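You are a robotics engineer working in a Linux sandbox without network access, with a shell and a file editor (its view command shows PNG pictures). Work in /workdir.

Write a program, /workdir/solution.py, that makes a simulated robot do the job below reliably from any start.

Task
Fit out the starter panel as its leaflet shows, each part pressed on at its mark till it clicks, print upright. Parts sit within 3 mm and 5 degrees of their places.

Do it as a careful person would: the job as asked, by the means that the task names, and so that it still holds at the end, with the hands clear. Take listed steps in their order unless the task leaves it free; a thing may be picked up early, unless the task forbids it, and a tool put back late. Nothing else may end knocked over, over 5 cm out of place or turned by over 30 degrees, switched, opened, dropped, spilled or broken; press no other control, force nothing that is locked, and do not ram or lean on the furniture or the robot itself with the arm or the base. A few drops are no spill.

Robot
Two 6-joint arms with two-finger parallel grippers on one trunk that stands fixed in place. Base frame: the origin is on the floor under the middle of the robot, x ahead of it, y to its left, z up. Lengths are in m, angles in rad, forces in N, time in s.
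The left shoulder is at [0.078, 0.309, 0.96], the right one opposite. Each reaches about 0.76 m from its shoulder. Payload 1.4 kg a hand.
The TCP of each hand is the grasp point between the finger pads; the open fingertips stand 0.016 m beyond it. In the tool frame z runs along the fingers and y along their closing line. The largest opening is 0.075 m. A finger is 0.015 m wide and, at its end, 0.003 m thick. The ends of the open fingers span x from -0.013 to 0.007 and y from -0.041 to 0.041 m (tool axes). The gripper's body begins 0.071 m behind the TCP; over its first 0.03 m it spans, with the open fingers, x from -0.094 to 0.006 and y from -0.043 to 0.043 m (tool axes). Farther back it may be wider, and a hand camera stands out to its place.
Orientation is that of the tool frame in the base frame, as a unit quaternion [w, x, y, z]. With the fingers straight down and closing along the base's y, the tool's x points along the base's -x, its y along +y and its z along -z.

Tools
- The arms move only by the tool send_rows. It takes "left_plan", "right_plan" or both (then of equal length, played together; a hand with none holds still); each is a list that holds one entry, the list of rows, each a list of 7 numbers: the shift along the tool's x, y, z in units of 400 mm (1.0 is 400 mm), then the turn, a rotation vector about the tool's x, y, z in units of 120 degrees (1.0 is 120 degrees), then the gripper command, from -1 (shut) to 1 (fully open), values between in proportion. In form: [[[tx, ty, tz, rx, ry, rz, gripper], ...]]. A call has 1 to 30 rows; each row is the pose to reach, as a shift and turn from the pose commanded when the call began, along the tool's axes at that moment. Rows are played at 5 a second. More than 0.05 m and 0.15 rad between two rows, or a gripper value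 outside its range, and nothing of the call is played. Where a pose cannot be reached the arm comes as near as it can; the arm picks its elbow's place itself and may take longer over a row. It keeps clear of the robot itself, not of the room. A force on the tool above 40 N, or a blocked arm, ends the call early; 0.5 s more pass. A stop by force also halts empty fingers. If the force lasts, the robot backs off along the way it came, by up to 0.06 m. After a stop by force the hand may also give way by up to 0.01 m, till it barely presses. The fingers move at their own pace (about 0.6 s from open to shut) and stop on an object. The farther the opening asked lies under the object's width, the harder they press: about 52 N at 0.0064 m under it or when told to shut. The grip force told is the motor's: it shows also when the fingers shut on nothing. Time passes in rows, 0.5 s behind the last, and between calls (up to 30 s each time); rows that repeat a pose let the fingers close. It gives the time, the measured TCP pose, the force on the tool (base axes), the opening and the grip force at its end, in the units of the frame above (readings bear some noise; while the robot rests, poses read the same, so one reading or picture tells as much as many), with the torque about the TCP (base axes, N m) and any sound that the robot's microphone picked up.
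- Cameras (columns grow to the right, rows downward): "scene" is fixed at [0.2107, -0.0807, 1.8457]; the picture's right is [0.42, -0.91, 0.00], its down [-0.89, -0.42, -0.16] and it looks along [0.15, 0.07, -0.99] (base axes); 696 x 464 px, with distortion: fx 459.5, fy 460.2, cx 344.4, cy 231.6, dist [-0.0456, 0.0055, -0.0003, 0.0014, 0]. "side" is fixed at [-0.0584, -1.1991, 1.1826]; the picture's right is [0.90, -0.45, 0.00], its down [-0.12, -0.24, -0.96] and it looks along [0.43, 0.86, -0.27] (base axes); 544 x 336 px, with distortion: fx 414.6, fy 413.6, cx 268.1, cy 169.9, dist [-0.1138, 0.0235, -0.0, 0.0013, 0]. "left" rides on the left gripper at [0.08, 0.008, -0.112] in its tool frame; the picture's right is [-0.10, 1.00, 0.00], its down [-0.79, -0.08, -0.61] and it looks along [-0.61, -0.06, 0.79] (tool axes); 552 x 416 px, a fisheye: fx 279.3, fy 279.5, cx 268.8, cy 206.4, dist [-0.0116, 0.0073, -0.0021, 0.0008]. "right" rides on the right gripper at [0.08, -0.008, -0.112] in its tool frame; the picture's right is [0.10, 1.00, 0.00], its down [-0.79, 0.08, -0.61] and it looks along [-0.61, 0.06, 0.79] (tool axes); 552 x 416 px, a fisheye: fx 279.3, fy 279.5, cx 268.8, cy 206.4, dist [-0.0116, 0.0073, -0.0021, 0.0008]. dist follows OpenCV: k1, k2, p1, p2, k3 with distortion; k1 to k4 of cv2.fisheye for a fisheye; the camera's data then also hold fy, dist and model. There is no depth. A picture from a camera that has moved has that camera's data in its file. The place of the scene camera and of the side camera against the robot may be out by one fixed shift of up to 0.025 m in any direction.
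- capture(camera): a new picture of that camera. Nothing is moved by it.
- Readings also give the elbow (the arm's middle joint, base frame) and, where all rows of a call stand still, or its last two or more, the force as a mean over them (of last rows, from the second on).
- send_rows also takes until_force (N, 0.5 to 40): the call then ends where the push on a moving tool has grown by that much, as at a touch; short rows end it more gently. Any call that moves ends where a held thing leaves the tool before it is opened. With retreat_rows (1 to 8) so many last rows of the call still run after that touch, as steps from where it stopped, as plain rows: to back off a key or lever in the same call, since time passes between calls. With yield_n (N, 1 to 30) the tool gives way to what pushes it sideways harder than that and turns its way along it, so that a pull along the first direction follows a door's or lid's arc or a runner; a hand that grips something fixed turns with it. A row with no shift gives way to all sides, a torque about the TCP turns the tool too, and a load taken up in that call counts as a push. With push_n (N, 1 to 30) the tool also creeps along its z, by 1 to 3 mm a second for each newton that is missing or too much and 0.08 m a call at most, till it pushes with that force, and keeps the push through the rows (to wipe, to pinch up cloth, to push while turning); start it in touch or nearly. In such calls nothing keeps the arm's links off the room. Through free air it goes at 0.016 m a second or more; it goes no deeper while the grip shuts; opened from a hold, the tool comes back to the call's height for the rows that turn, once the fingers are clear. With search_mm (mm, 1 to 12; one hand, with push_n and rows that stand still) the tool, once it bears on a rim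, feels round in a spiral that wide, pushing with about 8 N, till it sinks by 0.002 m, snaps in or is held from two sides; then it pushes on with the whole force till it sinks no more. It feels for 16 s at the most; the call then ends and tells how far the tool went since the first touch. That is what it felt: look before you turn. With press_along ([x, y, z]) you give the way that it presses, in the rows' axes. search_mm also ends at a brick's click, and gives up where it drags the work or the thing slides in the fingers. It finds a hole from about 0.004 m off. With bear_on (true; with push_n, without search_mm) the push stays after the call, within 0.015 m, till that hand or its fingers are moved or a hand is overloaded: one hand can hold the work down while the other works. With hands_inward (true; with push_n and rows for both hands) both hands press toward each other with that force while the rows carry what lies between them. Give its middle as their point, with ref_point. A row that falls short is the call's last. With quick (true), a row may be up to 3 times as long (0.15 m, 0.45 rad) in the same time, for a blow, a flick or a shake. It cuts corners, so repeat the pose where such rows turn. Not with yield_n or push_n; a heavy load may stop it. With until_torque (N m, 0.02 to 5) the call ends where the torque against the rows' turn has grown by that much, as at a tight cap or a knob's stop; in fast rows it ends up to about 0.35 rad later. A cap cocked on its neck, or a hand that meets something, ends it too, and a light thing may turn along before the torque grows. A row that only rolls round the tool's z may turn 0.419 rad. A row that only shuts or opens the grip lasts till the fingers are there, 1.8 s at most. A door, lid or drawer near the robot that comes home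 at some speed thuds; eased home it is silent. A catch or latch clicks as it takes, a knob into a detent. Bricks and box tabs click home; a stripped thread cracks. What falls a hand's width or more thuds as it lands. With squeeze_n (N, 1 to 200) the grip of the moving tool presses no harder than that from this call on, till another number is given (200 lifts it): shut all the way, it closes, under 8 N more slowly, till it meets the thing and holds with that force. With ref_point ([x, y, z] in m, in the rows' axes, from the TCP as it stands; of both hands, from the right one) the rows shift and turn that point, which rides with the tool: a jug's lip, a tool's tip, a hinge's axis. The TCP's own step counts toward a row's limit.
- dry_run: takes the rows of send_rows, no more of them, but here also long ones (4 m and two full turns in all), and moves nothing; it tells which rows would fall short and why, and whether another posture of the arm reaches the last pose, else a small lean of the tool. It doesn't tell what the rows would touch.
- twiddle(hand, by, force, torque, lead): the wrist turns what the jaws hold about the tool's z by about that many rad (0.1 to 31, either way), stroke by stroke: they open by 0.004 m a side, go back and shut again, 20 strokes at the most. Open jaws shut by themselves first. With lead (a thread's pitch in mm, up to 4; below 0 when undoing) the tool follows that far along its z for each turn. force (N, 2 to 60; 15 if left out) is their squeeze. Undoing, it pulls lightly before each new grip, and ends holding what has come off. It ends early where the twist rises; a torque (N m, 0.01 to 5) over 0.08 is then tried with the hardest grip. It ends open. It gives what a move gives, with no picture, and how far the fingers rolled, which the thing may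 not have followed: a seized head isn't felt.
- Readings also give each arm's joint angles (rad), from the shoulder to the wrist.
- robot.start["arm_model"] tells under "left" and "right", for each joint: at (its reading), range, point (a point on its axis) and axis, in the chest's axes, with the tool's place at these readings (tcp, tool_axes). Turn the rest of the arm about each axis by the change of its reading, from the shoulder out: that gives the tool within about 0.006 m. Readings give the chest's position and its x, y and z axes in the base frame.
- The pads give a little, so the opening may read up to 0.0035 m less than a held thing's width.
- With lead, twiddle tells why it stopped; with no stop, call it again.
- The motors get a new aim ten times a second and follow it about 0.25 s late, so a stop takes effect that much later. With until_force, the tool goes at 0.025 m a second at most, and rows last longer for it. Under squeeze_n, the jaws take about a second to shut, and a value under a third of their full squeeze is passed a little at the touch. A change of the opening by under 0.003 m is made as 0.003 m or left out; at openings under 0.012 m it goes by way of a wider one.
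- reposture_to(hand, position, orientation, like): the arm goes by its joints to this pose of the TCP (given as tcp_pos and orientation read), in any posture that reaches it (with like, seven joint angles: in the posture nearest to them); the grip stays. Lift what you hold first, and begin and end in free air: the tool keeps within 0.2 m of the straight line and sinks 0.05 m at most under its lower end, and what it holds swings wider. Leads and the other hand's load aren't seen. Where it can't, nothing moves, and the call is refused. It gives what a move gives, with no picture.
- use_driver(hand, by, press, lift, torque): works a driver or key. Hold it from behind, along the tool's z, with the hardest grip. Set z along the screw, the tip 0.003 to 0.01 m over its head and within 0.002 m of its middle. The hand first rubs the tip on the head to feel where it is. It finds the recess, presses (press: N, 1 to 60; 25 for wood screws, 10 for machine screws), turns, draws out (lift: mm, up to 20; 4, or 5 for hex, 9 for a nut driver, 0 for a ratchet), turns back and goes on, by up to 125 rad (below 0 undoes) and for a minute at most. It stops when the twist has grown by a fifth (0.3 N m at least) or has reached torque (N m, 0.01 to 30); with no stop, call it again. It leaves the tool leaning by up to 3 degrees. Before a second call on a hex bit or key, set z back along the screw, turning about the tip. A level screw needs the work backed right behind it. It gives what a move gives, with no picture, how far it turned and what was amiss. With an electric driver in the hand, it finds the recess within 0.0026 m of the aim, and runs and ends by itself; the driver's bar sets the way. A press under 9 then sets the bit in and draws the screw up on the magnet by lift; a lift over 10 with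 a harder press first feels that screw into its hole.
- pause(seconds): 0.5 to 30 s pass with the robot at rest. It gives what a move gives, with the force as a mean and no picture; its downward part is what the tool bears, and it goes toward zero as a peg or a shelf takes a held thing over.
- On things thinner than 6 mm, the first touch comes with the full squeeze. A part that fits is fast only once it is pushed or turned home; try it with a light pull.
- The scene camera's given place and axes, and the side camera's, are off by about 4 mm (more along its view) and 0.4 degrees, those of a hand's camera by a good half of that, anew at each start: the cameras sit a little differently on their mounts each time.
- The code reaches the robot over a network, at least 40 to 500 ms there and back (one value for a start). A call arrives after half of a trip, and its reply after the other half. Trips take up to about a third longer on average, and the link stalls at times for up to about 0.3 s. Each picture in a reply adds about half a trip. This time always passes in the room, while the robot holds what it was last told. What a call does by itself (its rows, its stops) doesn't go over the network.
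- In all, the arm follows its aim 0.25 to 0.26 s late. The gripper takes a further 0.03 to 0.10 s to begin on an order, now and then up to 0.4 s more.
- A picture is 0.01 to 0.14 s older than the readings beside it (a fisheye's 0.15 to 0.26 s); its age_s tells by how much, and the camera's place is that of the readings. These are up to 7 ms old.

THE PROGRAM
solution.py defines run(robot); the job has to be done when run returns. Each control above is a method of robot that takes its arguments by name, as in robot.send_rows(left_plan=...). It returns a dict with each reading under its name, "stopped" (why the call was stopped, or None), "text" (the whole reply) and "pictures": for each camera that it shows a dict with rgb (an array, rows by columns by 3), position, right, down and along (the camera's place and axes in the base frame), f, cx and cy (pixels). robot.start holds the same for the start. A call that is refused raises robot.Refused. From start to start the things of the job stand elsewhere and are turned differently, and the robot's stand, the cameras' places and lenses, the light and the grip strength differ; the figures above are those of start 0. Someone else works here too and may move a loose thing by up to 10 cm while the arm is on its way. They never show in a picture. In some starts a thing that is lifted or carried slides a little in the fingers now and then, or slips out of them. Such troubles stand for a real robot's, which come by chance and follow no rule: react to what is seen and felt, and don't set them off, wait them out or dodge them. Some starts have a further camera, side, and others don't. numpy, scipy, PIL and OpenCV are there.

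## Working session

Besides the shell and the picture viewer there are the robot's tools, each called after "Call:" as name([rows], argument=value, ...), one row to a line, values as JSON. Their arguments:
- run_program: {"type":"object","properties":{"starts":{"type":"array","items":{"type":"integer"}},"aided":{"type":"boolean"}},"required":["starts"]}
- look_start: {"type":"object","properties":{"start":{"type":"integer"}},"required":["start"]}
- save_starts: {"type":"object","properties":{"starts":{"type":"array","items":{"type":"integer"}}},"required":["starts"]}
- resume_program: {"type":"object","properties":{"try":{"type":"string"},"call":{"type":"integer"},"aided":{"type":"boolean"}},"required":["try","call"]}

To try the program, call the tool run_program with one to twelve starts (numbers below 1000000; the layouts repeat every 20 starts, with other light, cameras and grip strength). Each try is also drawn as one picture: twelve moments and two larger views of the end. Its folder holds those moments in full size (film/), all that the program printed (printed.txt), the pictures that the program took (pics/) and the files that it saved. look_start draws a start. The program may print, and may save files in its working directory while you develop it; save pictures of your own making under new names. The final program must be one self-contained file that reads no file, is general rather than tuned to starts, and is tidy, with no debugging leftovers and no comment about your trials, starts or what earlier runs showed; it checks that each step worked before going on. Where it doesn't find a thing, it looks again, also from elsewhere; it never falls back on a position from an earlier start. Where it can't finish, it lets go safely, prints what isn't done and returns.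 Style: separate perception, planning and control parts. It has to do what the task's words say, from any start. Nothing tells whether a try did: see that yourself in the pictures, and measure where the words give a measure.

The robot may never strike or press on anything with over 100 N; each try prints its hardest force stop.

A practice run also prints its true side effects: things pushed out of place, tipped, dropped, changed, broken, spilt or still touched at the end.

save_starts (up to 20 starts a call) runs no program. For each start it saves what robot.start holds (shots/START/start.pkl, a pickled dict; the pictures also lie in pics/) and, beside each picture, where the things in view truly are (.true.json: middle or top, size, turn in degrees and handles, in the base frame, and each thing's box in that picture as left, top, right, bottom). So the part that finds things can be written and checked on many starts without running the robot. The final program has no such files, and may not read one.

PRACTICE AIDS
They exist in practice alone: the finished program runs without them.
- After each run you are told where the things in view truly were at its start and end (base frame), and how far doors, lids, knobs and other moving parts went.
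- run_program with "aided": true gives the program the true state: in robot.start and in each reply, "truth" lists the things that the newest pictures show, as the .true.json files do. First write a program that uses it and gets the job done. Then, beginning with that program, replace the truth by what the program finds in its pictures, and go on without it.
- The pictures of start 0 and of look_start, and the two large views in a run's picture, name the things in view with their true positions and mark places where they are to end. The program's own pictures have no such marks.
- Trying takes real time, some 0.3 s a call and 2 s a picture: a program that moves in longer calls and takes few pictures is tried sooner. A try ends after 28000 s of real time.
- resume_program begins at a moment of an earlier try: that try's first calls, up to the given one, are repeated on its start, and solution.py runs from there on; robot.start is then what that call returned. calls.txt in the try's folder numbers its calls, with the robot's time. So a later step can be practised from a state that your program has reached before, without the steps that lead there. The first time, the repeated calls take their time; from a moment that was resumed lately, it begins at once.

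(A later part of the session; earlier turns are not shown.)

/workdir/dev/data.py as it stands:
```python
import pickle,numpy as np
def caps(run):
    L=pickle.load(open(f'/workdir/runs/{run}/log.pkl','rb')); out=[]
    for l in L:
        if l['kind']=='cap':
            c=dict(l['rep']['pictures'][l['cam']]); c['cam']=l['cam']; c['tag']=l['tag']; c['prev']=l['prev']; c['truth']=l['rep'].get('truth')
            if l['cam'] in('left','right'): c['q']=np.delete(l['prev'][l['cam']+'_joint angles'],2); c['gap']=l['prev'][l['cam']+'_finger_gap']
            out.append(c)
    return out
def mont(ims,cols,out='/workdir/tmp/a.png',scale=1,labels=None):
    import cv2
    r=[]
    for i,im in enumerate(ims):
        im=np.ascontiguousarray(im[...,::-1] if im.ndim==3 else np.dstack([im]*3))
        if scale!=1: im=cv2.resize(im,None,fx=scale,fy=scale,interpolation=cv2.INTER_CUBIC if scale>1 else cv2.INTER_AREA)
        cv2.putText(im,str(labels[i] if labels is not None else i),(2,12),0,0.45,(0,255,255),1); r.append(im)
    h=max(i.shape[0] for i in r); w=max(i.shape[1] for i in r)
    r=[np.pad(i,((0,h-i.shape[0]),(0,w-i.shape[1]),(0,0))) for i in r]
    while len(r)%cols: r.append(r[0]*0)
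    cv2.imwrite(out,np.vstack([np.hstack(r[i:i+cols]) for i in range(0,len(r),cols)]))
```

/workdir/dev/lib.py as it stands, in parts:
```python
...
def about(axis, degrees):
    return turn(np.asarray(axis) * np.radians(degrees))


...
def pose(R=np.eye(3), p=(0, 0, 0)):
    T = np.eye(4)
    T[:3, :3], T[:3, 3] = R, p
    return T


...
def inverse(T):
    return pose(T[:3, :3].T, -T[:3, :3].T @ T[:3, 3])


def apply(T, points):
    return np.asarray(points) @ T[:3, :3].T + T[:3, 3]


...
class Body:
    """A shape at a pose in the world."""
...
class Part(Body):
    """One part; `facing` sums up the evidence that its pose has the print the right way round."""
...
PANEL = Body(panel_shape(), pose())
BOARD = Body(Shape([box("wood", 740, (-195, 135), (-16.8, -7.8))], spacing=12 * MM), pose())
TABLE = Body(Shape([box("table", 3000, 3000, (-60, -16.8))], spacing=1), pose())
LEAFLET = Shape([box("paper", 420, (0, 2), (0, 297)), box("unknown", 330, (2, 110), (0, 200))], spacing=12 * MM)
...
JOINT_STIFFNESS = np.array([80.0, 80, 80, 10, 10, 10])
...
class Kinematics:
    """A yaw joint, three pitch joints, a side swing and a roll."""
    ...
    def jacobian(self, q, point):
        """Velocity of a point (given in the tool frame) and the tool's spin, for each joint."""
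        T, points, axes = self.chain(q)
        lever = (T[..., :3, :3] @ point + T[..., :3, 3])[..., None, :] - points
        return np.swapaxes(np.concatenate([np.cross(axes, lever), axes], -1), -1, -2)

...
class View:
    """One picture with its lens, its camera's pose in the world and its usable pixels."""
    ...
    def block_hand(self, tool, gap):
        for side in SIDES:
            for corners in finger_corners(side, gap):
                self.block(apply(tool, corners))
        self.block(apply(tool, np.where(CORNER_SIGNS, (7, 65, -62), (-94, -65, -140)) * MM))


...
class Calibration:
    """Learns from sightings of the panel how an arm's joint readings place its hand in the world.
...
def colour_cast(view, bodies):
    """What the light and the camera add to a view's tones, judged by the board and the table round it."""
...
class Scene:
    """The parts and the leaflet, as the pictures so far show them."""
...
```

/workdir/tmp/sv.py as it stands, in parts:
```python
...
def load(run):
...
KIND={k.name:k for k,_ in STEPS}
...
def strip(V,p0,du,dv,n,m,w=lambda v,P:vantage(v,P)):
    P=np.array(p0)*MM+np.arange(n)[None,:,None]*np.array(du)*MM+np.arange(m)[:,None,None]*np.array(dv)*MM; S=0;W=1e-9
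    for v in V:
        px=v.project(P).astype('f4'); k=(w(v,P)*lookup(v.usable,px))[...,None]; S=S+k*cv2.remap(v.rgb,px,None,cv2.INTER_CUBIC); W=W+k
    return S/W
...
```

```bash
cd /workdir && ls -l --time-style=full-iso runs/010_*/{solution.py,out.txt,film.png,log.pkl} | awk '{print $5,$7,$9}'; for f in runs/010_*/out.txt; do tail -n1 $f; done; ls runs/010_start4/pics | wc -l; ls -l --time-style=full-iso runs/010_start4/pics/*.png | awk '{print $7,$9}' | sort | awk 'NR%40==1' | head -50; du -sh runs; free -m
```

```text
1462929 00:00:00.000000000 runs/010_start20/film.png
109059227 09:47:09.475778398 runs/010_start20/log.pkl
242366 09:47:09.475778398 runs/010_start20/out.txt
100864 07:06:13.378354823 runs/010_start20/solution.py
1520764 00:00:00.000000000 runs/010_start22/film.png
234133152 11:00:45.856481294 runs/010_start22/log.pkl
498696 11:00:45.856481294 runs/010_start22/out.txt
100864 07:06:13.545430743 runs/010_start22/solution.py
1526099 00:00:00.000000000 runs/010_start37/film.png
203881850 10:05:26.436268162 runs/010_start37/log.pkl
369488 10:05:26.436268162 runs/010_start37/out.txt
100864 07:06:13.737502737 runs/010_start37/solution.py
1439401 00:00:00.000000000 runs/010_start4/film.png
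151767657 10:04:35.803731408 runs/010_start4/log.pkl
347973 10:04:35.803731408 runs/010_start4/out.txt
100864 07:06:13.327024996 runs/010_start4/solution.py
END calls 4012 cpu 319
END calls 6821 cpu 776
END calls 5619 cpu 1813
END calls 5373 cpu 722
2704
00:00:00.000000000 runs/010_start4/pics/000_left.png
00:00:00.000000000 runs/010_start4/pics/1014_right.png
00:00:00.000000000 runs/010_start4/pics/1211_left.png
00:00:00.000000000 runs/010_start4/pics/1345_right.png
00:00:00.000000000 runs/010_start4/pics/1529_right.png
00:00:00.000000000 runs/010_start4/pics/1648_right.png
00:00:00.000000000 runs/010_start4/pics/1727_right.png
00:00:00.000000000 runs/010_start4/pics/1821_right.png
00:00:00.000000000 runs/010_start4/pics/1991_right.png
00:00:00.000000000 runs/010_start4/pics/2137_right.png
00:00:00.000000000 runs/010_start4/pics/2243_right.png
00:00:00.000000000 runs/010_start4/pics/2383_right.png
00:00:00.000000000 runs/010_start4/pics/2549_left.png
00:00:00.000000000 runs/010_start4/pics/2738_right.png
00:00:00.000000000 runs/010_start4/pics/2870_right.png
00:00:00.000000000 runs/010_start4/pics/2967_right.png
00:00:00.000000000 runs/010_start4/pics/3057_right.png
00:00:00.000000000 runs/010_start4/pics/3133_right.png
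00:00:00.000000000 runs/010_start4/pics/3273_right.png
00:00:00.000000000 runs/010_start4/pics/3429_right.png
00:00:00.000000000 runs/010_start4/pics/3588_right.png
00:00:00.000000000 runs/010_start4/pics/3760_right.png
00:00:00.000000000 runs/010_start4/pics/3909_right.png
00:00:00.000000000 runs/010_start4/pics/4093_right.png
00:00:00.000000000 runs/010_start4/pics/4246_right.png
00:00:00.000000000 runs/010_start4/pics/4422_right.png
00:00:00.000000000 runs/010_start4/pics/4584_left.png
00:00:00.000000000 runs/010_start4/pics/4756_left.png
00:00:00.000000000 runs/010_start4/pics/4909_left.png
00:00:00.000000000 runs/010_start4/pics/5076_left.png
00:00:00.000000000 runs/010_start4/pics/5241_left.png
00:00:00.000000000 runs/010_start4/pics/540_right.png
00:00:00.000000000 runs/010_start4/pics/694_right.png
00:00:00.000000000 runs/010_start4/pics/856_right.png
3.5G	runs
               total        used        free      shared  buff/cache   available
Mem:            3984         283        3756          13         136        3701
Swap:              0           0           0
```

```bash
cd /workdir && rm -rf runs/010_*/pics && cat > tmp/lg.py <<'E'
from sv import *
def readlog(run):
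    L=[]
    with open(f'/workdir/runs/{run}/log.pkl','rb') as f:
        while True:
            try: L.append(pickle.load(f))
            except (EOFError,pickle.UnpicklingError): return L
def view(l):
    p=dict(l['rep']['pictures']); p['rgb']=cv2.imdecode(p['rgb'],1); v=View(p,l['T']); v.block_hand(l['tool'],l['gap']); v.l=l
    v.cast=colour_cast(v,[PANEL,BOARD,TABLE]+parts(l)); return v
def parts(l):
    P=[]
    for k,T,s,f in l['parts']:
        p=Part(KIND[k],T); p.seated=s; p.facing=f; P.append(p)
    return P
def scene(l):
    S=Scene(); S.parts=parts(l); S.leaflet=None if l['leaflet'] is None else Body(LEAFLET,l['leaflet']); return S
def cals(l):
    C={}
    for h,(v,b,m) in l['cal'].items():
        c=Calibration(Kinematics(h),b,m); c.values=v; C[h]=c
    return C
def img(l): return cv2.imdecode(l['rep']['pictures']['rgb'],1)
E
cat > tmp/j1.py <<'E'
from lg import *
D=[]
for r in (4,20,22,37):
    L=readlog(f'010_start{r}')
    for l in L:
        for k in('follow','nudge'):
            if k in l:
                h,q0,t,aim,q=l[k]; D.append(dict(run=r,n=l['n'],kind=k,h=h,q0=q0,t=t,aim=aim,q=q,held=l['held'],clock=l['rep']['clock'],F=l['rep'][h+'_wrist_force'],M=l['rep'][h+'_wrist_torque']))
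pickle.dump(D,open('tmp/jd.pkl','wb'))
np.set_printoptions(precision=0,formatter={'float':lambda x:'%5.0f'%x})
for d in D:
    if d['run']==4 and 72<d['n']<160: print(d['n'],d['kind'][0],'want',(d['t']-d['q0'])*1000,'got',(d['q']-d['q0'])*1000,'lag',(d['aim']-d['q'])*1000,d['held'] is not None)
E
python tmp/j1.py
```

```text
73 f want [  985   635  -111  -341    21 -1171] got [  986   648  -122  -343    22 -1171] lag [    3    22   -22    -4    12   -10] False
75 f want [    0    54    54   -97     2     6] got [   -2    54    61   -94     0     5] lag [    1    22     9    -8     7    14] False
76 n want [    0     0   -10     0    -5    -5] got [   -2    -2   -29     4    -5    -9] lag [    1     4    -8     3   -10    -5] False
77 n want [    0     0    23    -9    -4     0] got [    0     2    36    -6    -5     0] lag [   -1     0    10   -11   -10     6] False
78 n want [    0     0   -16     0    -2     0] got [    0    -2   -12     2    -4     0] lag [   -1     4   -20     2    -8     6] False
79 n want [    0     0     0    -6     2     0] got [    0     0     0    -5     6     0] lag [   -1     2    -7   -11     9     6] False
81 f want [    5    11    38   -65    20    20] got [    5    14    35   -65    20    28] lag [    3    20    10   -12     9     9] False
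83 f want [   -2   -83   -74   158    -3    -4] got [   -4   -54   -72   161   -13    -5] lag [   -2   -46   -20    16     2   -10] True
85 f want [  261   458  -604   165     3   258] got [  267   453  -580   149    -9   260] lag [   -2    13   -43    32    17     7] True
87 f want [  -17     8   108  -113    17    -8] got [  -19    14   108  -119     4   -12] lag [   -7     7    -5     3    22    -8] True
88 n want [    0     0   -12    14    13     0] got [   -2    -2    -5    18     8     0] lag [   -2    -8   -47    31    27    -3] True
89 n want [    0     0    -4    -4     3     0] got [    0     0    -5    -7     9     0] lag [   -4   -10   -45     4    22    -3] True
90 n want [    0     0     0     2    -6     0] got [    0     0    -4    19    -9     0] lag [   -4   -10   -23    17     1    -3] True
91 n want [    0     0     5   -15     0    -2] got [    2     2     0   -19     0    -7] lag [   -6   -12    -4    -4    12    -7] True
92 n want [    0     0     0     5     2     7] got [    0    -2     0     0     2     5] lag [   -4    -8   -23    24    24    12] True
93 n want [    0     0     6     0     0     4] got [    0     2     0     0    -2     9] lag [   -4   -12     2    12    15     7] True
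95 f want [   -4   -20    60   -44    -7   -14] got [   -2   -11    53   -33    -7   -10] lag [   -9   -43     9   -12     1   -14] True
96 n want [    0     0    -8     0     8    -4] got [    0     0   -13     1     9    -4] lag [   -4   -18   -28     2    23    -9] True
97 n want [    0     0     4     0     2     0] got [    2     2    13   -12     5     0] lag [   -6   -20     4    15    21    -1] True
98 n want [    0     0   -12    14     0     0] got [   -2    -2   -20    11    -2     0] lag [   -2   -16   -26    20    12    -1] True
99 n want [    0     0    12     0     0     2] got [    0     2    18    -7     0     2] lag [   -4   -20     4    12    10     8] True
100 n want [    0     0   -10    10     0     0] got [    0    -2   -19    14     0     0] lag [   -4   -16   -21    16    10    -1] True
101 n want [    0     0    13    -6     0     0] got [    2     2    22   -21     0     0] lag [   -6   -20     1     3    10    -1] True
113 f want [    1   -40  -124   165    -1     1] got [    0   -66  -117   175     0    -2] lag [   -1   -17   -34    17     5     5] False
115 f want [ -632  -411   783  -372  -141  -643] got [ -635  -410   775  -370  -127  -640] lag [   -4   -24     4    -6   -15   -12] False
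117 f want [   11    62    64  -125   -12     4] got [    5    59    70  -128   -17    -2] lag [    8    24    -1    -3   -10    11] False
118 n want [    4     0     0    -4     0     0] got [    0    -2     0     0     1    -2] lag [    6     3   -17    -6    -3    -1] False
119 n want [    0     0     0     0   -10    -8] got [   -2     0     0     2   -12   -12] lag [    5     1   -17     2   -13    -8] False
121 f want [    8    37     6   -30    13    24] got [    2    41     2   -16    12    19] lag [   12    20     3   -20    14    13] False
122 n want [    8     0     0   -12     6    12] got [    3     0    -2   -19     6    11] lag [   12    -2   -15   -14    13    14] False
123 n want [    6     0     0     9     0     0] got [    9    -2     0     0     0     0] lag [    9    -0   -17    19    -0     5] False
124 n want [    0     2     0     9     3     0] got [    0     2     2     9     1     1] lag [    5    20   -19    20    15     4] False
126 f want [   -3   -87   -78   166    -1    -5] got [   -2   -87   -78   168     0    -1] lag [    1   -24   -32    18    -2    -8] True
128 f want [   -1   141     3   -61    -4    -2] got [    5   143    32   -72    -7    -8] lag [   -3    18   -34     4    -8     6] True
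130 f want [  -17   -15   134  -143     8    -4] got [   -7     0   120  -126    10    -2] lag [   -9   -41    12   -14    12    -4] True
131 n want [  -10     0   -16     5     0     0] got [  -10     0   -10     2    -1     0] lag [   -8   -17   -29    16     2     5] True
132 n want [    0     0    -5     0     4     6] got [    0     0   -16     2     3    13] lag [   -3   -17   -18     0    16     7] True
133 n want [    0     0    10     0     0   -10] got [    2     2     9     1     0   -11] lag [   -5   -19    17     1     2    -8] True
135 f want [   -5   -31    80   -54   -12    -8] got [   -6   -37    91   -59   -16    -9] lag [   -8   -36     7    -7    -7    -8] True
136 n want [    0     0     0    -4     7     0] got [    2     2     2    -9    11     0] lag [   -5   -14   -11    -2    12    -1] True
137 n want [    0     0    -5     8     0     0] got [    0     0     0    11    -2     0] lag [   -3   -12   -29    20     1    -1] True
138 n want [    0     0    -6     0     0    -6] got [    2    -2    -9     2     0     0] lag [   -5   -10   -27     6    -1   -15] True
139 n want [    0     0     8    -8     3     0] got [   -2     2    12    -9     2     0] lag [   -1   -14     0    -3    13    -6] True
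140 n want [    0     0    -8     4     0     0] got [    0    -2   -12     9    -2    -1] lag [   -3   -10   -26    16     2    -5] True
141 n want [    0     0     8    -7     0    -3] got [    0     2     9    -7     0    -9] lag [   -3   -14     2    -7     0    -8] True
143 n want [    0     0    -5     0     4    10] got [    0     0   -16     0     4     5] lag [   -3   -12   -16     4    13    12] True
144 n want [    0     0    11     0     0     8] got [    0     0    24    -6    -2    11] lag [   -3   -12    -3    10     2     9] True
145 n want [    0     0   -14     8     2     0] got [    0     0   -10     0     9    -2] lag [   -3   -12   -28    23     6     3] True
146 n want [    0     0    -4     7    -7     0] got [    0    -2     0     7   -16     0] lag [   -3   -10   -32    23    -8     1] True
147 n want [    0     0     0    -2     8     0] got [    0     2     0     0     9     0] lag [   -3   -14   -20    -4    11     1] True
148 n want [    0     0    -3     0     0     0] got [    0    -2     0     0     0    -2] lag [   -3   -10   -35     9     1     3] True
150 f want [    1    17   -31    21    -6    -9] got [    2     2   -23    16    -6    -7] lag [   -2    25   -43    26    -9    -9] True
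151 n want [    0    10     0     0     2    -9] got [   -2     5     0     0     4   -12] lag [   -1    31   -29    13     9    -4] True
152 n want [    0     0    11    -9    -3     6] got [    0     0     9   -14    -5     5] lag [   -3     5   -14     4    -9    12] True
153 n want [    0     0     0     7     0     3] got [    0     0     0    11     0     7] lag [   -3     5   -28    26     1     8] True
154 n want [    0     0     0    -4     0     0] got [    0     0     0    -6     0    -2] lag [   -3     5   -28     4     1     3] True
155 n want [    0     0     0     2     0     0] got [    0     0     0     2     0     0] lag [   -3     5   -28    27     1     1] True
```

```bash
cd /workdir && python -c "import matplotlib; print(matplotlib.__version__)"; cat > tmp/plot.py <<'E'
import numpy as np,cv2
COL=[(200,0,0),(0,0,220),(0,150,0),(0,140,255),(160,0,160),(0,0,0)]
def scat(sets,xr,yr,title='',w=420,h=300,step=(10,10),line=False):
    im=np.full((h,w,3),255,'u1'); fx=lambda x:((np.asarray(x)-xr[0])/(xr[1]-xr[0])*w).astype(int); fy=lambda y:(h-(np.asarray(y)-yr[0])/(yr[1]-yr[0])*h).astype(int)
    for x in np.arange(np.ceil(xr[0]/step[0])*step[0],xr[1],step[0]): cv2.line(im,(int(fx(x)),0),(int(fx(x)),h),(225,)*3 if abs(x)>1e-9 else (120,)*3); cv2.putText(im,'%g'%round(x,3),(int(fx(x)),h-3),0,.3,(0,0,0))
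    for y in np.arange(np.ceil(yr[0]/step[1])*step[1],yr[1],step[1]): cv2.line(im,(0,int(fy(y))),(w,int(fy(y))),(225,)*3 if abs(y)>1e-9 else (120,)*3); cv2.putText(im,'%g'%round(y,3),(0,int(fy(y))),0,.3,(0,0,0))
    for (x,y),c in zip(sets,COL*9):
        P=np.c_[fx(x),fy(y)].clip(-9999,9999)
        if line: cv2.polylines(im,[P.astype('i4')],False,c)
        for p in P: cv2.circle(im,tuple(map(int,p)),1 if len(P)<600 else 0,c,-1)
    cv2.putText(im,title,(25,12),0,.45,(0,0,0)); cv2.rectangle(im,(0,0),(w-1,h-1),(0,0,0)); return im
def grid(ims,cols,out='/workdir/tmp/a.png'):
    while len(ims)%cols: ims.append(ims[0]*0+255)
    cv2.imwrite(out,np.vstack([np.hstack(ims[i:i+cols]) for i in range(0,len(ims),cols)]))
E
cat > tmp/j2.py <<'E'
from lg import *
from plot import *
D=pickle.load(open('tmp/jd.pkl','rb'))
D=[d for d in D if d['held'] is None and d['run']==22 and d['h']=='right']; print(len(D))
A={k:np.array([d[k] for d in D]) for k in('q0','t','aim','q','kind')}
ims=[]
for j in range(6):
    got=(A['q']-A['q0'])[:,j]*1000; lag=(A['aim']-A['q'])[:,j]*1000; n=A['kind']=='nudge'
    r=np.random.default_rng(0).uniform(-.4,.4,len(got))
    ims.append(scat([((got+r)[n],lag[n]),((np.clip(got,-50,50)+r+r*10*(abs(got)>50))[~n],lag[~n])],(-56,56),(-45,45),f'joint {j}: lag vs travel'))
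grid(ims,3)
E
python tmp/j2.py
```

```text
1024Traceback (most recent call last):
  File "<string>", line 1, in <module>
    import matplotlib; print(matplotlib.__version__)
    ^^^^^^^^^^^^^^^^^
ModuleNotFoundError: No module named 'matplotlib'
```

View /workdir/tmp/a.png

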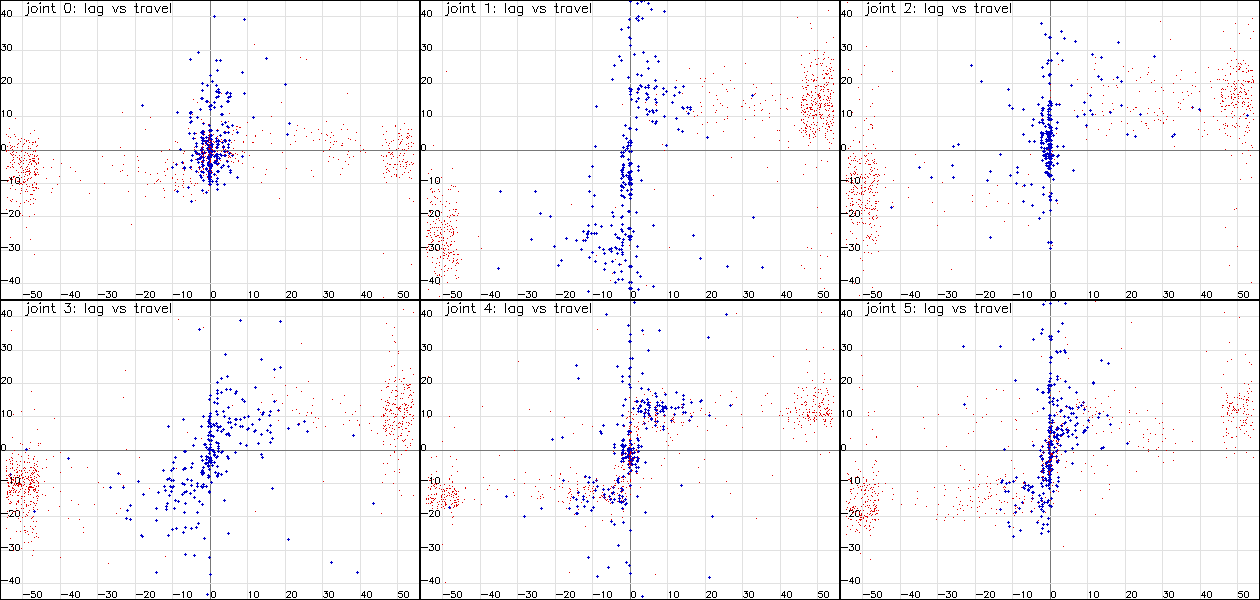

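```bash
cd /workdir && cat > tmp/j3.py <<'E'
from lg import *
from plot import *
D0=pickle.load(open('tmp/jd.pkl','rb'))
D=[d for d in D0 if d['held'] is None and d['run']==22 and d['h']=='right' and d['kind']=='follow']; print(len(D))
A={k:np.array([d[k] for d in D]) for k in('q0','t','aim','q','kind','n')}
import re
st=[int(l.split()[0].strip('.:')) for l in open('runs/010_start22/calls.txt') if 'reposture' in l]; print(st)
ims=[]
for j in range(6):
    got=(A['q']-A['q0'])[:,j]*1000; lag=(A['aim']-A['q'])[:,j]*1000
    ims.append(scat([(A['n'][got>20],lag[got>20]),(A['n'][got<-20],lag[got<-20]),(np.array(st),np.full(len(st),40))],(0,7000),(-45,45),f'joint {j}: lag vs call',w=640,step=(1000,10)))
grid(ims,2)
E
python tmp/j3.py; sed -n 100,104p runs/010_start22/calls.txt | cut -c1-400
```

```text
697
[1, 3, 226, 313, 319, 325, 339, 829, 914, 1051, 1162, 1242, 1321, 1404, 1486, 1565, 1644, 1737, 1787, 1851, 2080, 2245, 2259, 2273, 2280, 2289, 2296, 2303, 2312, 2470, 2479, 2815, 5054, 5132, 5168]
100 217.5 s send_rows
101 218.7 s send_rows
102 218.9 s capture
103 221.1 s send_rows
104 222.2 s send_rows
```

View /workdir/tmp/a.png

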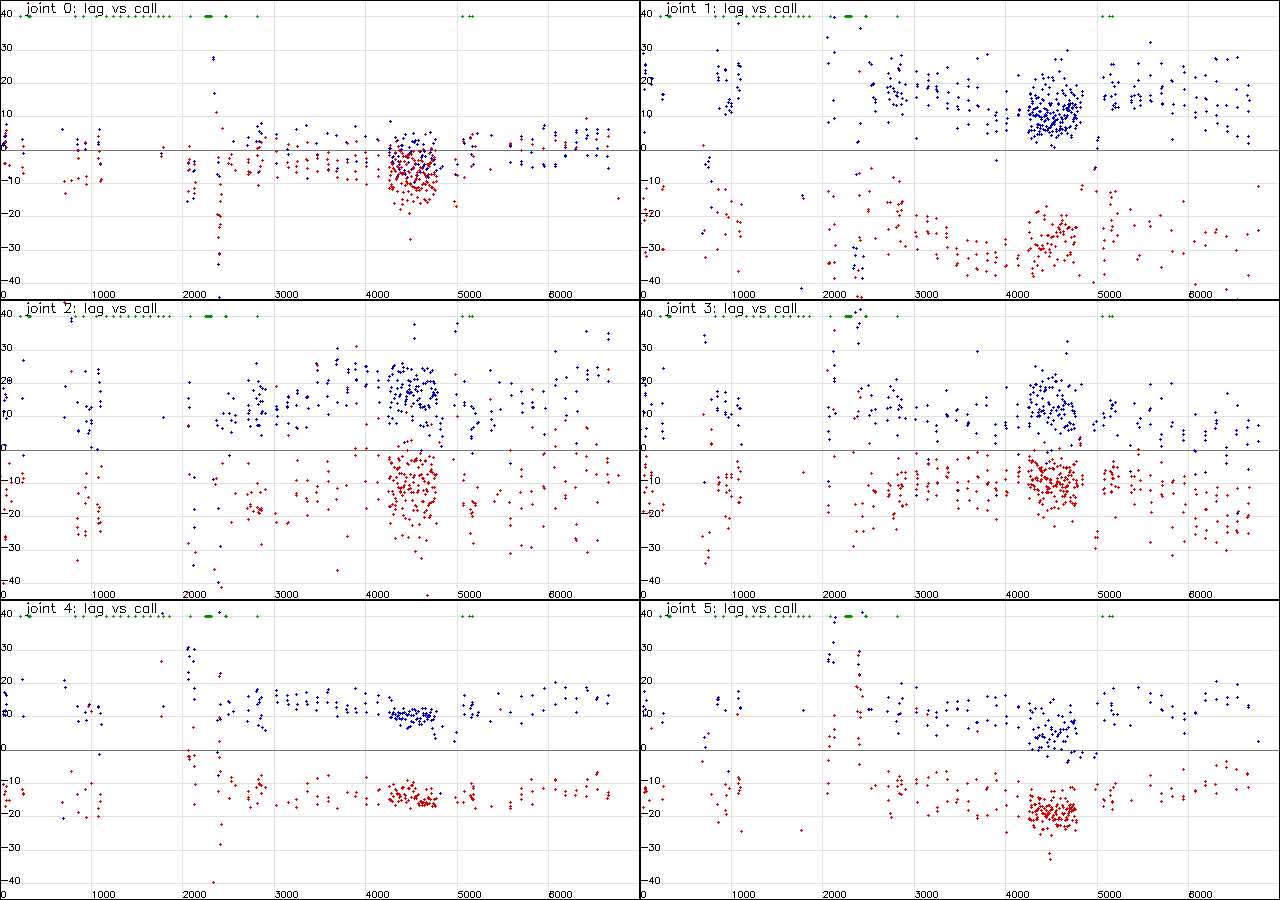

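```bash
cd /workdir && cat > tmp/j4.py <<'E'
from lg import *
from plot import *
L=readlog('010_start22'); print([k for k in L[105]['rep']])
ims=[]; R=[]
for l in L:
    if 'follow' in l and l['held'] is None and l['follow'][0]=='right' and 4200<l['n']<4800:
        h,q0,t,aim,q=l['follow']; r=l['rep']; k=[k for k in r if 'mean' in k and h in k]
        F=r[k[0]] if k else r[h+'_wrist_force']
        tau=-Kinematics(h).jacobian(q,np.zeros(3)).T@np.r_[F,r[h+'_wrist_torque']]
        R.append([q-q0,aim-q,tau/JOINT_STIFFNESS,q])
R=np.array(R)*1000; print(R.shape)
for j in range(6):
    g=R[:,0,j]; ims.append(scat([(R[s*g>20,1,j],R[s*g>20,2,j]) for s in(1,-1)],(-45,45),(-45,45),f'joint {j}: torque/K vs lag'))
    print(j,[(R[s*g>20,1,j].std().round(1),R[s*g>20,2,j].std().round(1),(R[s*g>20,1,j]-R[s*g>20,2,j]).std().round(1)) for s in(1,-1)])
grid(ims,3)
K=Kinematics('right'); E=np.einsum('nij,nj->ni',K.jacobian(R[:,3]/1000,np.zeros(3)),R[:,2]-R[:,1]); print('cartesian cmd err',E.mean(0),E.std(0),'diff',np.diff(E,axis=0).std(0)/1.41)
E
python tmp/j4.py
```

```text
['stopped', 'taken', 'truth', 'pictures']
(241, 4, 6)
0 [(np.float64(4.0), np.float64(4.8), np.float64(4.1)), (np.float64(5.1), np.float64(2.5), np.float64(5.0))]
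1 [(np.float64(5.2), np.float64(8.1), np.float64(11.3)), (np.float64(5.4), np.float64(3.6), np.float64(6.8))]
2 [(np.float64(5.9), np.float64(7.1), np.float64(8.8)), (np.float64(8.1), np.float64(4.4), np.float64(8.9))]
3 [(np.float64(6.0), np.float64(38.3), np.float64(39.0)), (np.float64(4.5), np.float64(125.6), np.float64(126.4))]
4 [(np.float64(2.0), np.float64(9.5), np.float64(9.0)), (np.float64(2.0), np.float64(7.8), np.float64(7.7))]
5 [(np.float64(4.5), np.float64(6.9), np.float64(6.3)), (np.float64(3.4), np.float64(8.7), np.float64(8.1))]
cartesian cmd err [ 16.62   5.93  -2.13  15.92 -74.79  -6.92] [ 35.64   9.89   5.77  46.21 164.38  10.15] diff [ 40.57  10.06   6.95  45.5  187.6    9.71]
```

View /workdir/tmp/a.png

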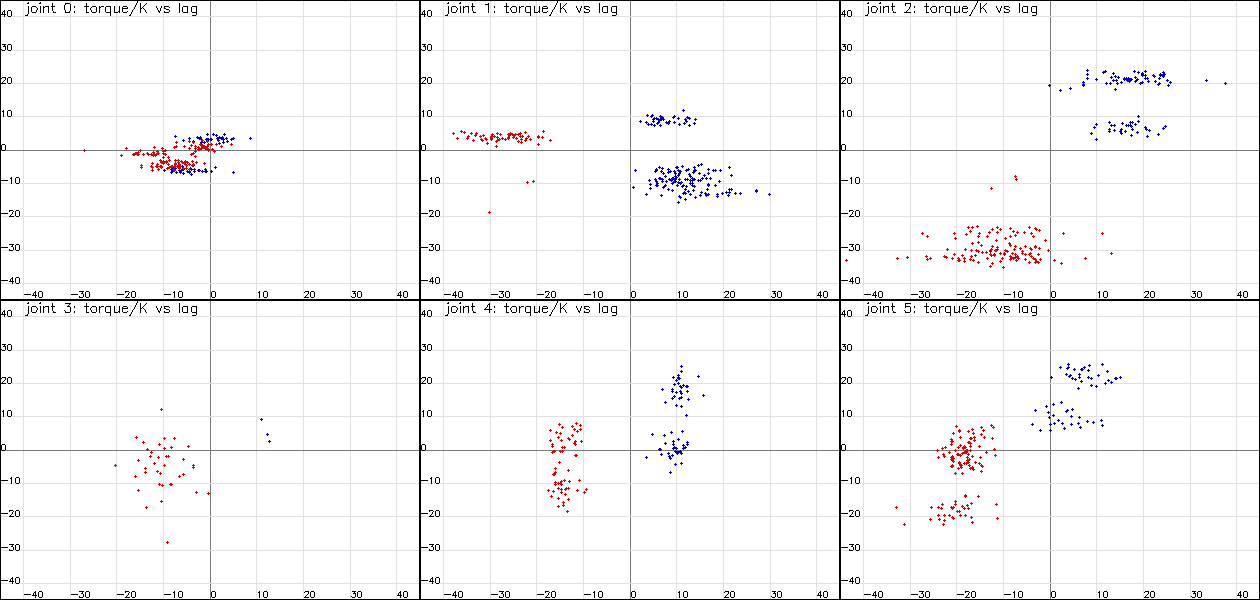

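```bash
cd /workdir && cat > tmp/j5.py <<'E'
from lg import *
from plot import *
D0=pickle.load(open('tmp/jd.pkl','rb'))
for run,h,a,b in((22,'right',4200,4800),(22,'right',2830,4200),(4,'right',2000,3900),(37,'right',2000,5000)):
    D=[d for d in D0 if d['held'] is None and d['run']==run and d['h']==h and d['kind']=='follow' and a<d['n']<b]
    A={k:np.array([d[k] for d in D]) for k in('q0','t','aim','q','kind','n')}
    K=Kinematics(h); lag=A['aim']-A['q']; E=[];Q=[]
    for i in range(len(D)):
        m=(abs(A['t']-A['t'][i]).max(1)<.05)&(abs(A['q0']-A['q0'][i]).max(1)<.05)&(abs(A['n']-A['n'][i])<300)
        if m.sum()>5 and abs(A['q']-A['q0'])[i].min()>.015: r=lag[i]-lag[m].mean(0); E.append([A['n'][i],*(K.jacobian(A['q'][i],np.zeros(3))@r*1000)]); Q.append(r*1000)
    if len(E)<10: continue
    E=np.array(E); print(run,len(E),'cart sd',E[:,1:].std(0),'joint sd',np.std(Q,0)); c=np.flatnonzero(np.diff(E[:,0])<=3); print('  autocorr',np.array([np.corrcoef(E[c,k],E[c+1,k])[0,1] for k in range(1,7)]),len(c)); print(np.corrcoef(np.array(Q).T))
E
python tmp/j5.py; sed -n 1,60p dev/e2.py | cut -c1-200 | head -50
```

```text
22 133 cart sd [1.01 1.02 1.04 1.89 2.19 1.89] joint sd [2.71 4.69 7.92 5.45 1.89 2.85]
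  autocorr [0.26 0.29 0.39 0.25 0.05 0.03] 70
[[ 1.   -0.19  0.14 -0.11 -0.03  0.78]
 [-0.19  1.   -0.84  0.53 -0.02 -0.2 ]
 [ 0.14 -0.84  1.   -0.86 -0.07  0.14]
 [-0.11  0.53 -0.86  1.    0.12 -0.11]
 [-0.03 -0.02 -0.07  0.12  1.   -0.07]
 [ 0.78 -0.2   0.14 -0.11 -0.07  1.  ]]
4 70 cart sd [0.94 1.   0.92 2.12 2.1  2.04] joint sd [3.08 4.17 5.98 4.54 1.97 3.59]
  autocorr [-0.17  0.2   0.23 -0.04  0.21 -0.23] 51
[[ 1.   -0.05 -0.11  0.14  0.06  0.81]
 [-0.05  1.   -0.77  0.3  -0.13 -0.13]
 [-0.11 -0.77  1.   -0.75  0.05 -0.07]
 [ 0.14  0.3  -0.75  1.    0.02  0.15]
 [ 0.06 -0.13  0.05  0.02  1.    0.13]
 [ 0.81 -0.13 -0.07  0.15  0.13  1.  ]]
37 117 cart sd [0.6  0.53 0.59 1.88 1.94 1.82] joint sd [1.89 2.94 3.78 2.77 1.73 2.41]
  autocorr [ 0.11  0.18 -0.01  0.06 -0.01  0.15] 73
[[ 1.    0.1   0.04 -0.14  0.19  0.64]
 [ 0.1   1.   -0.77  0.47  0.22  0.24]
 [ 0.04 -0.77  1.   -0.8  -0.16 -0.12]
 [-0.14  0.47 -0.8   1.    0.04 -0.01]
 [ 0.19  0.22 -0.16  0.04  1.    0.19]
 [ 0.64  0.24 -0.12 -0.01  0.19  1.  ]]
def poses(h,C,rng,n):
    out=[]
    while len(out)<n:
        R=rv([*rng.normal(0,.35,2),0])@Rz(rng.uniform(-130,130))@DOWN
        if R[2,2]>-.75: continue
        look=R@np.array([-.4,0,.92]); 
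        if look[2]>-.6: continue
        cam=C+[*rng.uniform(-.05,.05,2),0]-look*rng.uniform(.2,.36)
        p=cam-R@[.08,0,-.112]
        q=ik(h,p,R)
        if q is None or (q<LO+.08).any() or (q>HI-.08).any() or q[2]<.55 or p[2]<.87 or p[0]>C[0]+.08: continue
        out.append(q)
    order=[out.pop(int(np.argmin([abs(q[5]) for q in out])))]
    while out: order.append(out.pop(int(np.argmin([np.linalg.norm(q-order[-1]) for q in out]))))
    return order
def run(robot):
    A={h:Arm(robot,h) for h in ('left','right')}
    rng=np.random.default_rng(0)
    nb=[t for t in robot.start['truth'] if t['name']=='narrow breaker']
    C=np.array([np.mean([t['centre'][0] for t in nb])+.002,nb[0]['centre'][1]-.325,.73])
    try:
        park=np.array([-.9,.1,1.6,1.3,1.57,0])
        for h in A: jmove(A[h],park)
        A['left'].snap('scene')
        for h in A:
            a=A[h]
            for i,q in enumerate(poses(h,C,rng,30)):
                jmove(a,q,hold=2,quiet=True,tag='big'); a.snap()
                if i%10==0:
                    for k in range(2):
                        r=robot.pause(seconds=3); a.last=r; LOG.append(dict(kind='pause',h=h,rep=r)); print('pause',((qm(a)-q)*1000).round(0),r[h+'_tcp_pos'])
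                if i==15:
                    for k in (1,2,3,4,5,6,5,4,3,2,1,0,-1,-2,-3,-4,-5,-6,-5,-4,-3,-2,-1,0,1,2,3,4):
                        jmove(a,q+k*.008,tag='ramp%d'%k); a.snap(tag='ramp')
            jmove(a,park)
    finally: save()
```

```bash
cd /workdir && cat > tmp/j6.py <<'E'
from lg import *
for r in (4,20):
    L=readlog(f'010_start{r}'); print(L[0]['rep']['truth'][0]); last={}
    c=[t for t in L[0]['rep']['truth'] if t['name']=='rail contactor'][0]['centre']; W=pose(about(Z,-90),(c[0]+.055,c[1]-.185,.7368))
    for l in L:
        for t in l['rep'].get('truth') or []:
            if t['name'] in('wide breaker','rail contactor','overload relay')[:3 if r==4 else 2] and l.get('held')!=NAMES[t['name']].name and l['kind'] in('start','capture'):
                p=apply(inverse(W),t['centre'])*1000
                if t['name'] not in last or abs(p-last[t['name']]).max()>.35: print(r,l['n'],t['name'],p,t['yaw'],l.get('held')); last[t['name']]=p
E
python tmp/j6.py | head -70
```

```text
{'name': 'wide breaker', 'centre': [0.458, 0.19, 0.766], 'size': [0.053, 0.08, 0.074], 'yaw': -90.0, 'tilt': 0, 'foot_top_z': [0.729, 0.803]}
4 0 wide breaker [-190.    65.    29.2] -90.0 None
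4 0 rail contactor [-185.   -55.    31.2] -90.0 None
4 0 overload relay [180.   80.   28.2] -90.0 None
4 114 wide breaker [-58.   72.   37.2] -90.0 None
4 610 wide breaker [-59.   72.   37.2] -90.0 timer
4 610 overload relay [179.   80.   28.2] -90.0 timer
4 631 rail contactor [-186.   -55.    31.2] -90.0 timer
4 1035 wide breaker [-60.   72.   37.2] -90.0 timer
4 1062 overload relay [178.   80.   28.2] -90.0 timer
4 1078 wide breaker [-61.   72.   37.2] -90.0 timer
4 1078 rail contactor [-187.   -55.    31.2] -90.0 timer
4 1103 overload relay [178.   81.   28.2] -90.0 timer
4 1364 overload relay [178.   80.   28.2] -90.0 end stop
4 1570 rail contactor [-63.  -72.   39.2] -90.0 None
4 2023 overload relay [177.   80.   28.2] -90.0 grey terminal
4 2599 wide breaker [-62.   72.   37.2] -90.0 blue terminal
4 3167 rail contactor [-63.  -73.   39.2] -90.0 contact block
4 3174 rail contactor [-63.  -72.   39.2] -90.0 contact block
4 3185 wide breaker [-62.   71.   37.2] -90.0 contact block
4 3185 rail contactor [-63.  -73.   39.2] -90.0 contact block
4 3277 wide breaker [-61.   71.   37.2] -90.0 contact block
4 3322 wide breaker [-62.   72.   37.2] -90.0 orange relay
4 3322 rail contactor [-63.  -72.   39.2] -90.0 orange relay
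4 3473 wide breaker [-62.   71.   37.2] -90.0 orange relay
4 3473 rail contactor [-63.  -73.   39.2] -90.0 orange relay
4 3551 wide breaker [-61.   71.   37.2] -90.0 orange relay
4 4207 overload relay [178.   80.   28.2] -90.0 orange relay
4 5118 wide breaker [-61.   72.   37.2] -90.0 duct cover
4 5118 rail contactor [-63.  -72.   39.2] -90.0 duct cover
4 5139 overload relay [177.   80.   28.2] -90.0 duct cover
{'name': 'wide breaker', 'centre': [0.648, 0.147, 0.752], 'size': [0.053, 0.08, 0.074], 'yaw': 0.0, 'tilt': 101, 'foot_top_z': [0.718, 0.786]}
20 0 wide breaker [-197.   155.    15.2] 0.0 None
20 0 rail contactor [-185.   -55.    31.2] -90.0 None
20 107 wide breaker [-168.    89.    18.2] 15.0 None
20 152 wide breaker [-182.    59.    18.2] 17.0 None
20 164 wide breaker [-182.    60.    18.2] 17.0 None
20 204 wide breaker [-57.   72.   37.2] -90.0 None
20 240 wide breaker [-58.   72.   37.2] -90.0 narrow breaker
20 248 wide breaker [-57.   72.   37.2] -90.0 narrow breaker
20 256 wide breaker [-58.   72.   37.2] -90.0 narrow breaker
20 259 wide breaker [-57.   72.   37.2] -90.0 narrow breaker
20 314 wide breaker [-58.   72.   37.2] -90.0 narrow breaker
20 970 rail contactor [-185.   -56.    31.2] -90.0 end stop
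20 978 rail contactor [-186.   -56.    31.2] -90.0 end stop
20 1017 rail contactor [-190.   -63.    31.2] -91.0 None
20 1081 rail contactor [-62.  -72.   39.2] -90.0 None
20 1330 wide breaker [-58.   73.   37.2] -90.0 overload relay
20 1337 rail contactor [-62.  -71.   39.2] -90.0 overload relay
20 1762 wide breaker [-59.   73.   37.2] -90.0 grey terminal
20 1789 wide breaker [-58.   73.   37.2] -90.0 grey terminal
20 1797 wide breaker [-59.   73.   37.2] -90.0 grey terminal
20 1906 wide breaker [-59.   72.   37.2] -90.0 grey terminal
20 1906 rail contactor [-62.  -72.   39.2] -90.0 grey terminal
20 1948 wide breaker [-59.   73.   37.2] -90.0 grey terminal
20 1966 wide breaker [-59.   72.   37.2] -90.0 grey terminal
20 2241 rail contactor [-63.  -72.   39.2] -90.0 blue terminal
20 2318 wide breaker [-60.   72.   37.2] -90.0 blue terminal
20 2321 wide breaker [-60.   73.   37.2] -90.0 blue terminal
20 2321 rail contactor [-63.  -71.   39.2] -90.0 blue terminal
20 2507 wide breaker [-60.   72.   37.2] -90.0 green terminal
20 2507 rail contactor [-63.  -72.   39.2] -90.0 green terminal
20 2626 rail contactor [-64.  -72.   39.2] -90.0 green terminal
20 3107 rail contactor [-64.  -71.   39.2] -90.0 contact block
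20 3293 rail contactor [-64.  -72.   39.2] -90.0 orange relay
20 3361 wide breaker [-61.   72.   37.2] -90.0 orange relay
20 3367 wide breaker [-60.   72.   37.2] -90.0 orange relay
20 3400 wide breaker [-61.   72.   37.2] -90.0 orange relay
20 3683 rail contactor [-65.  -72.   39.2] -90.0 orange relay
20 3744 wide breaker [-62.   72.   37.2] -90.0 orange relay
```

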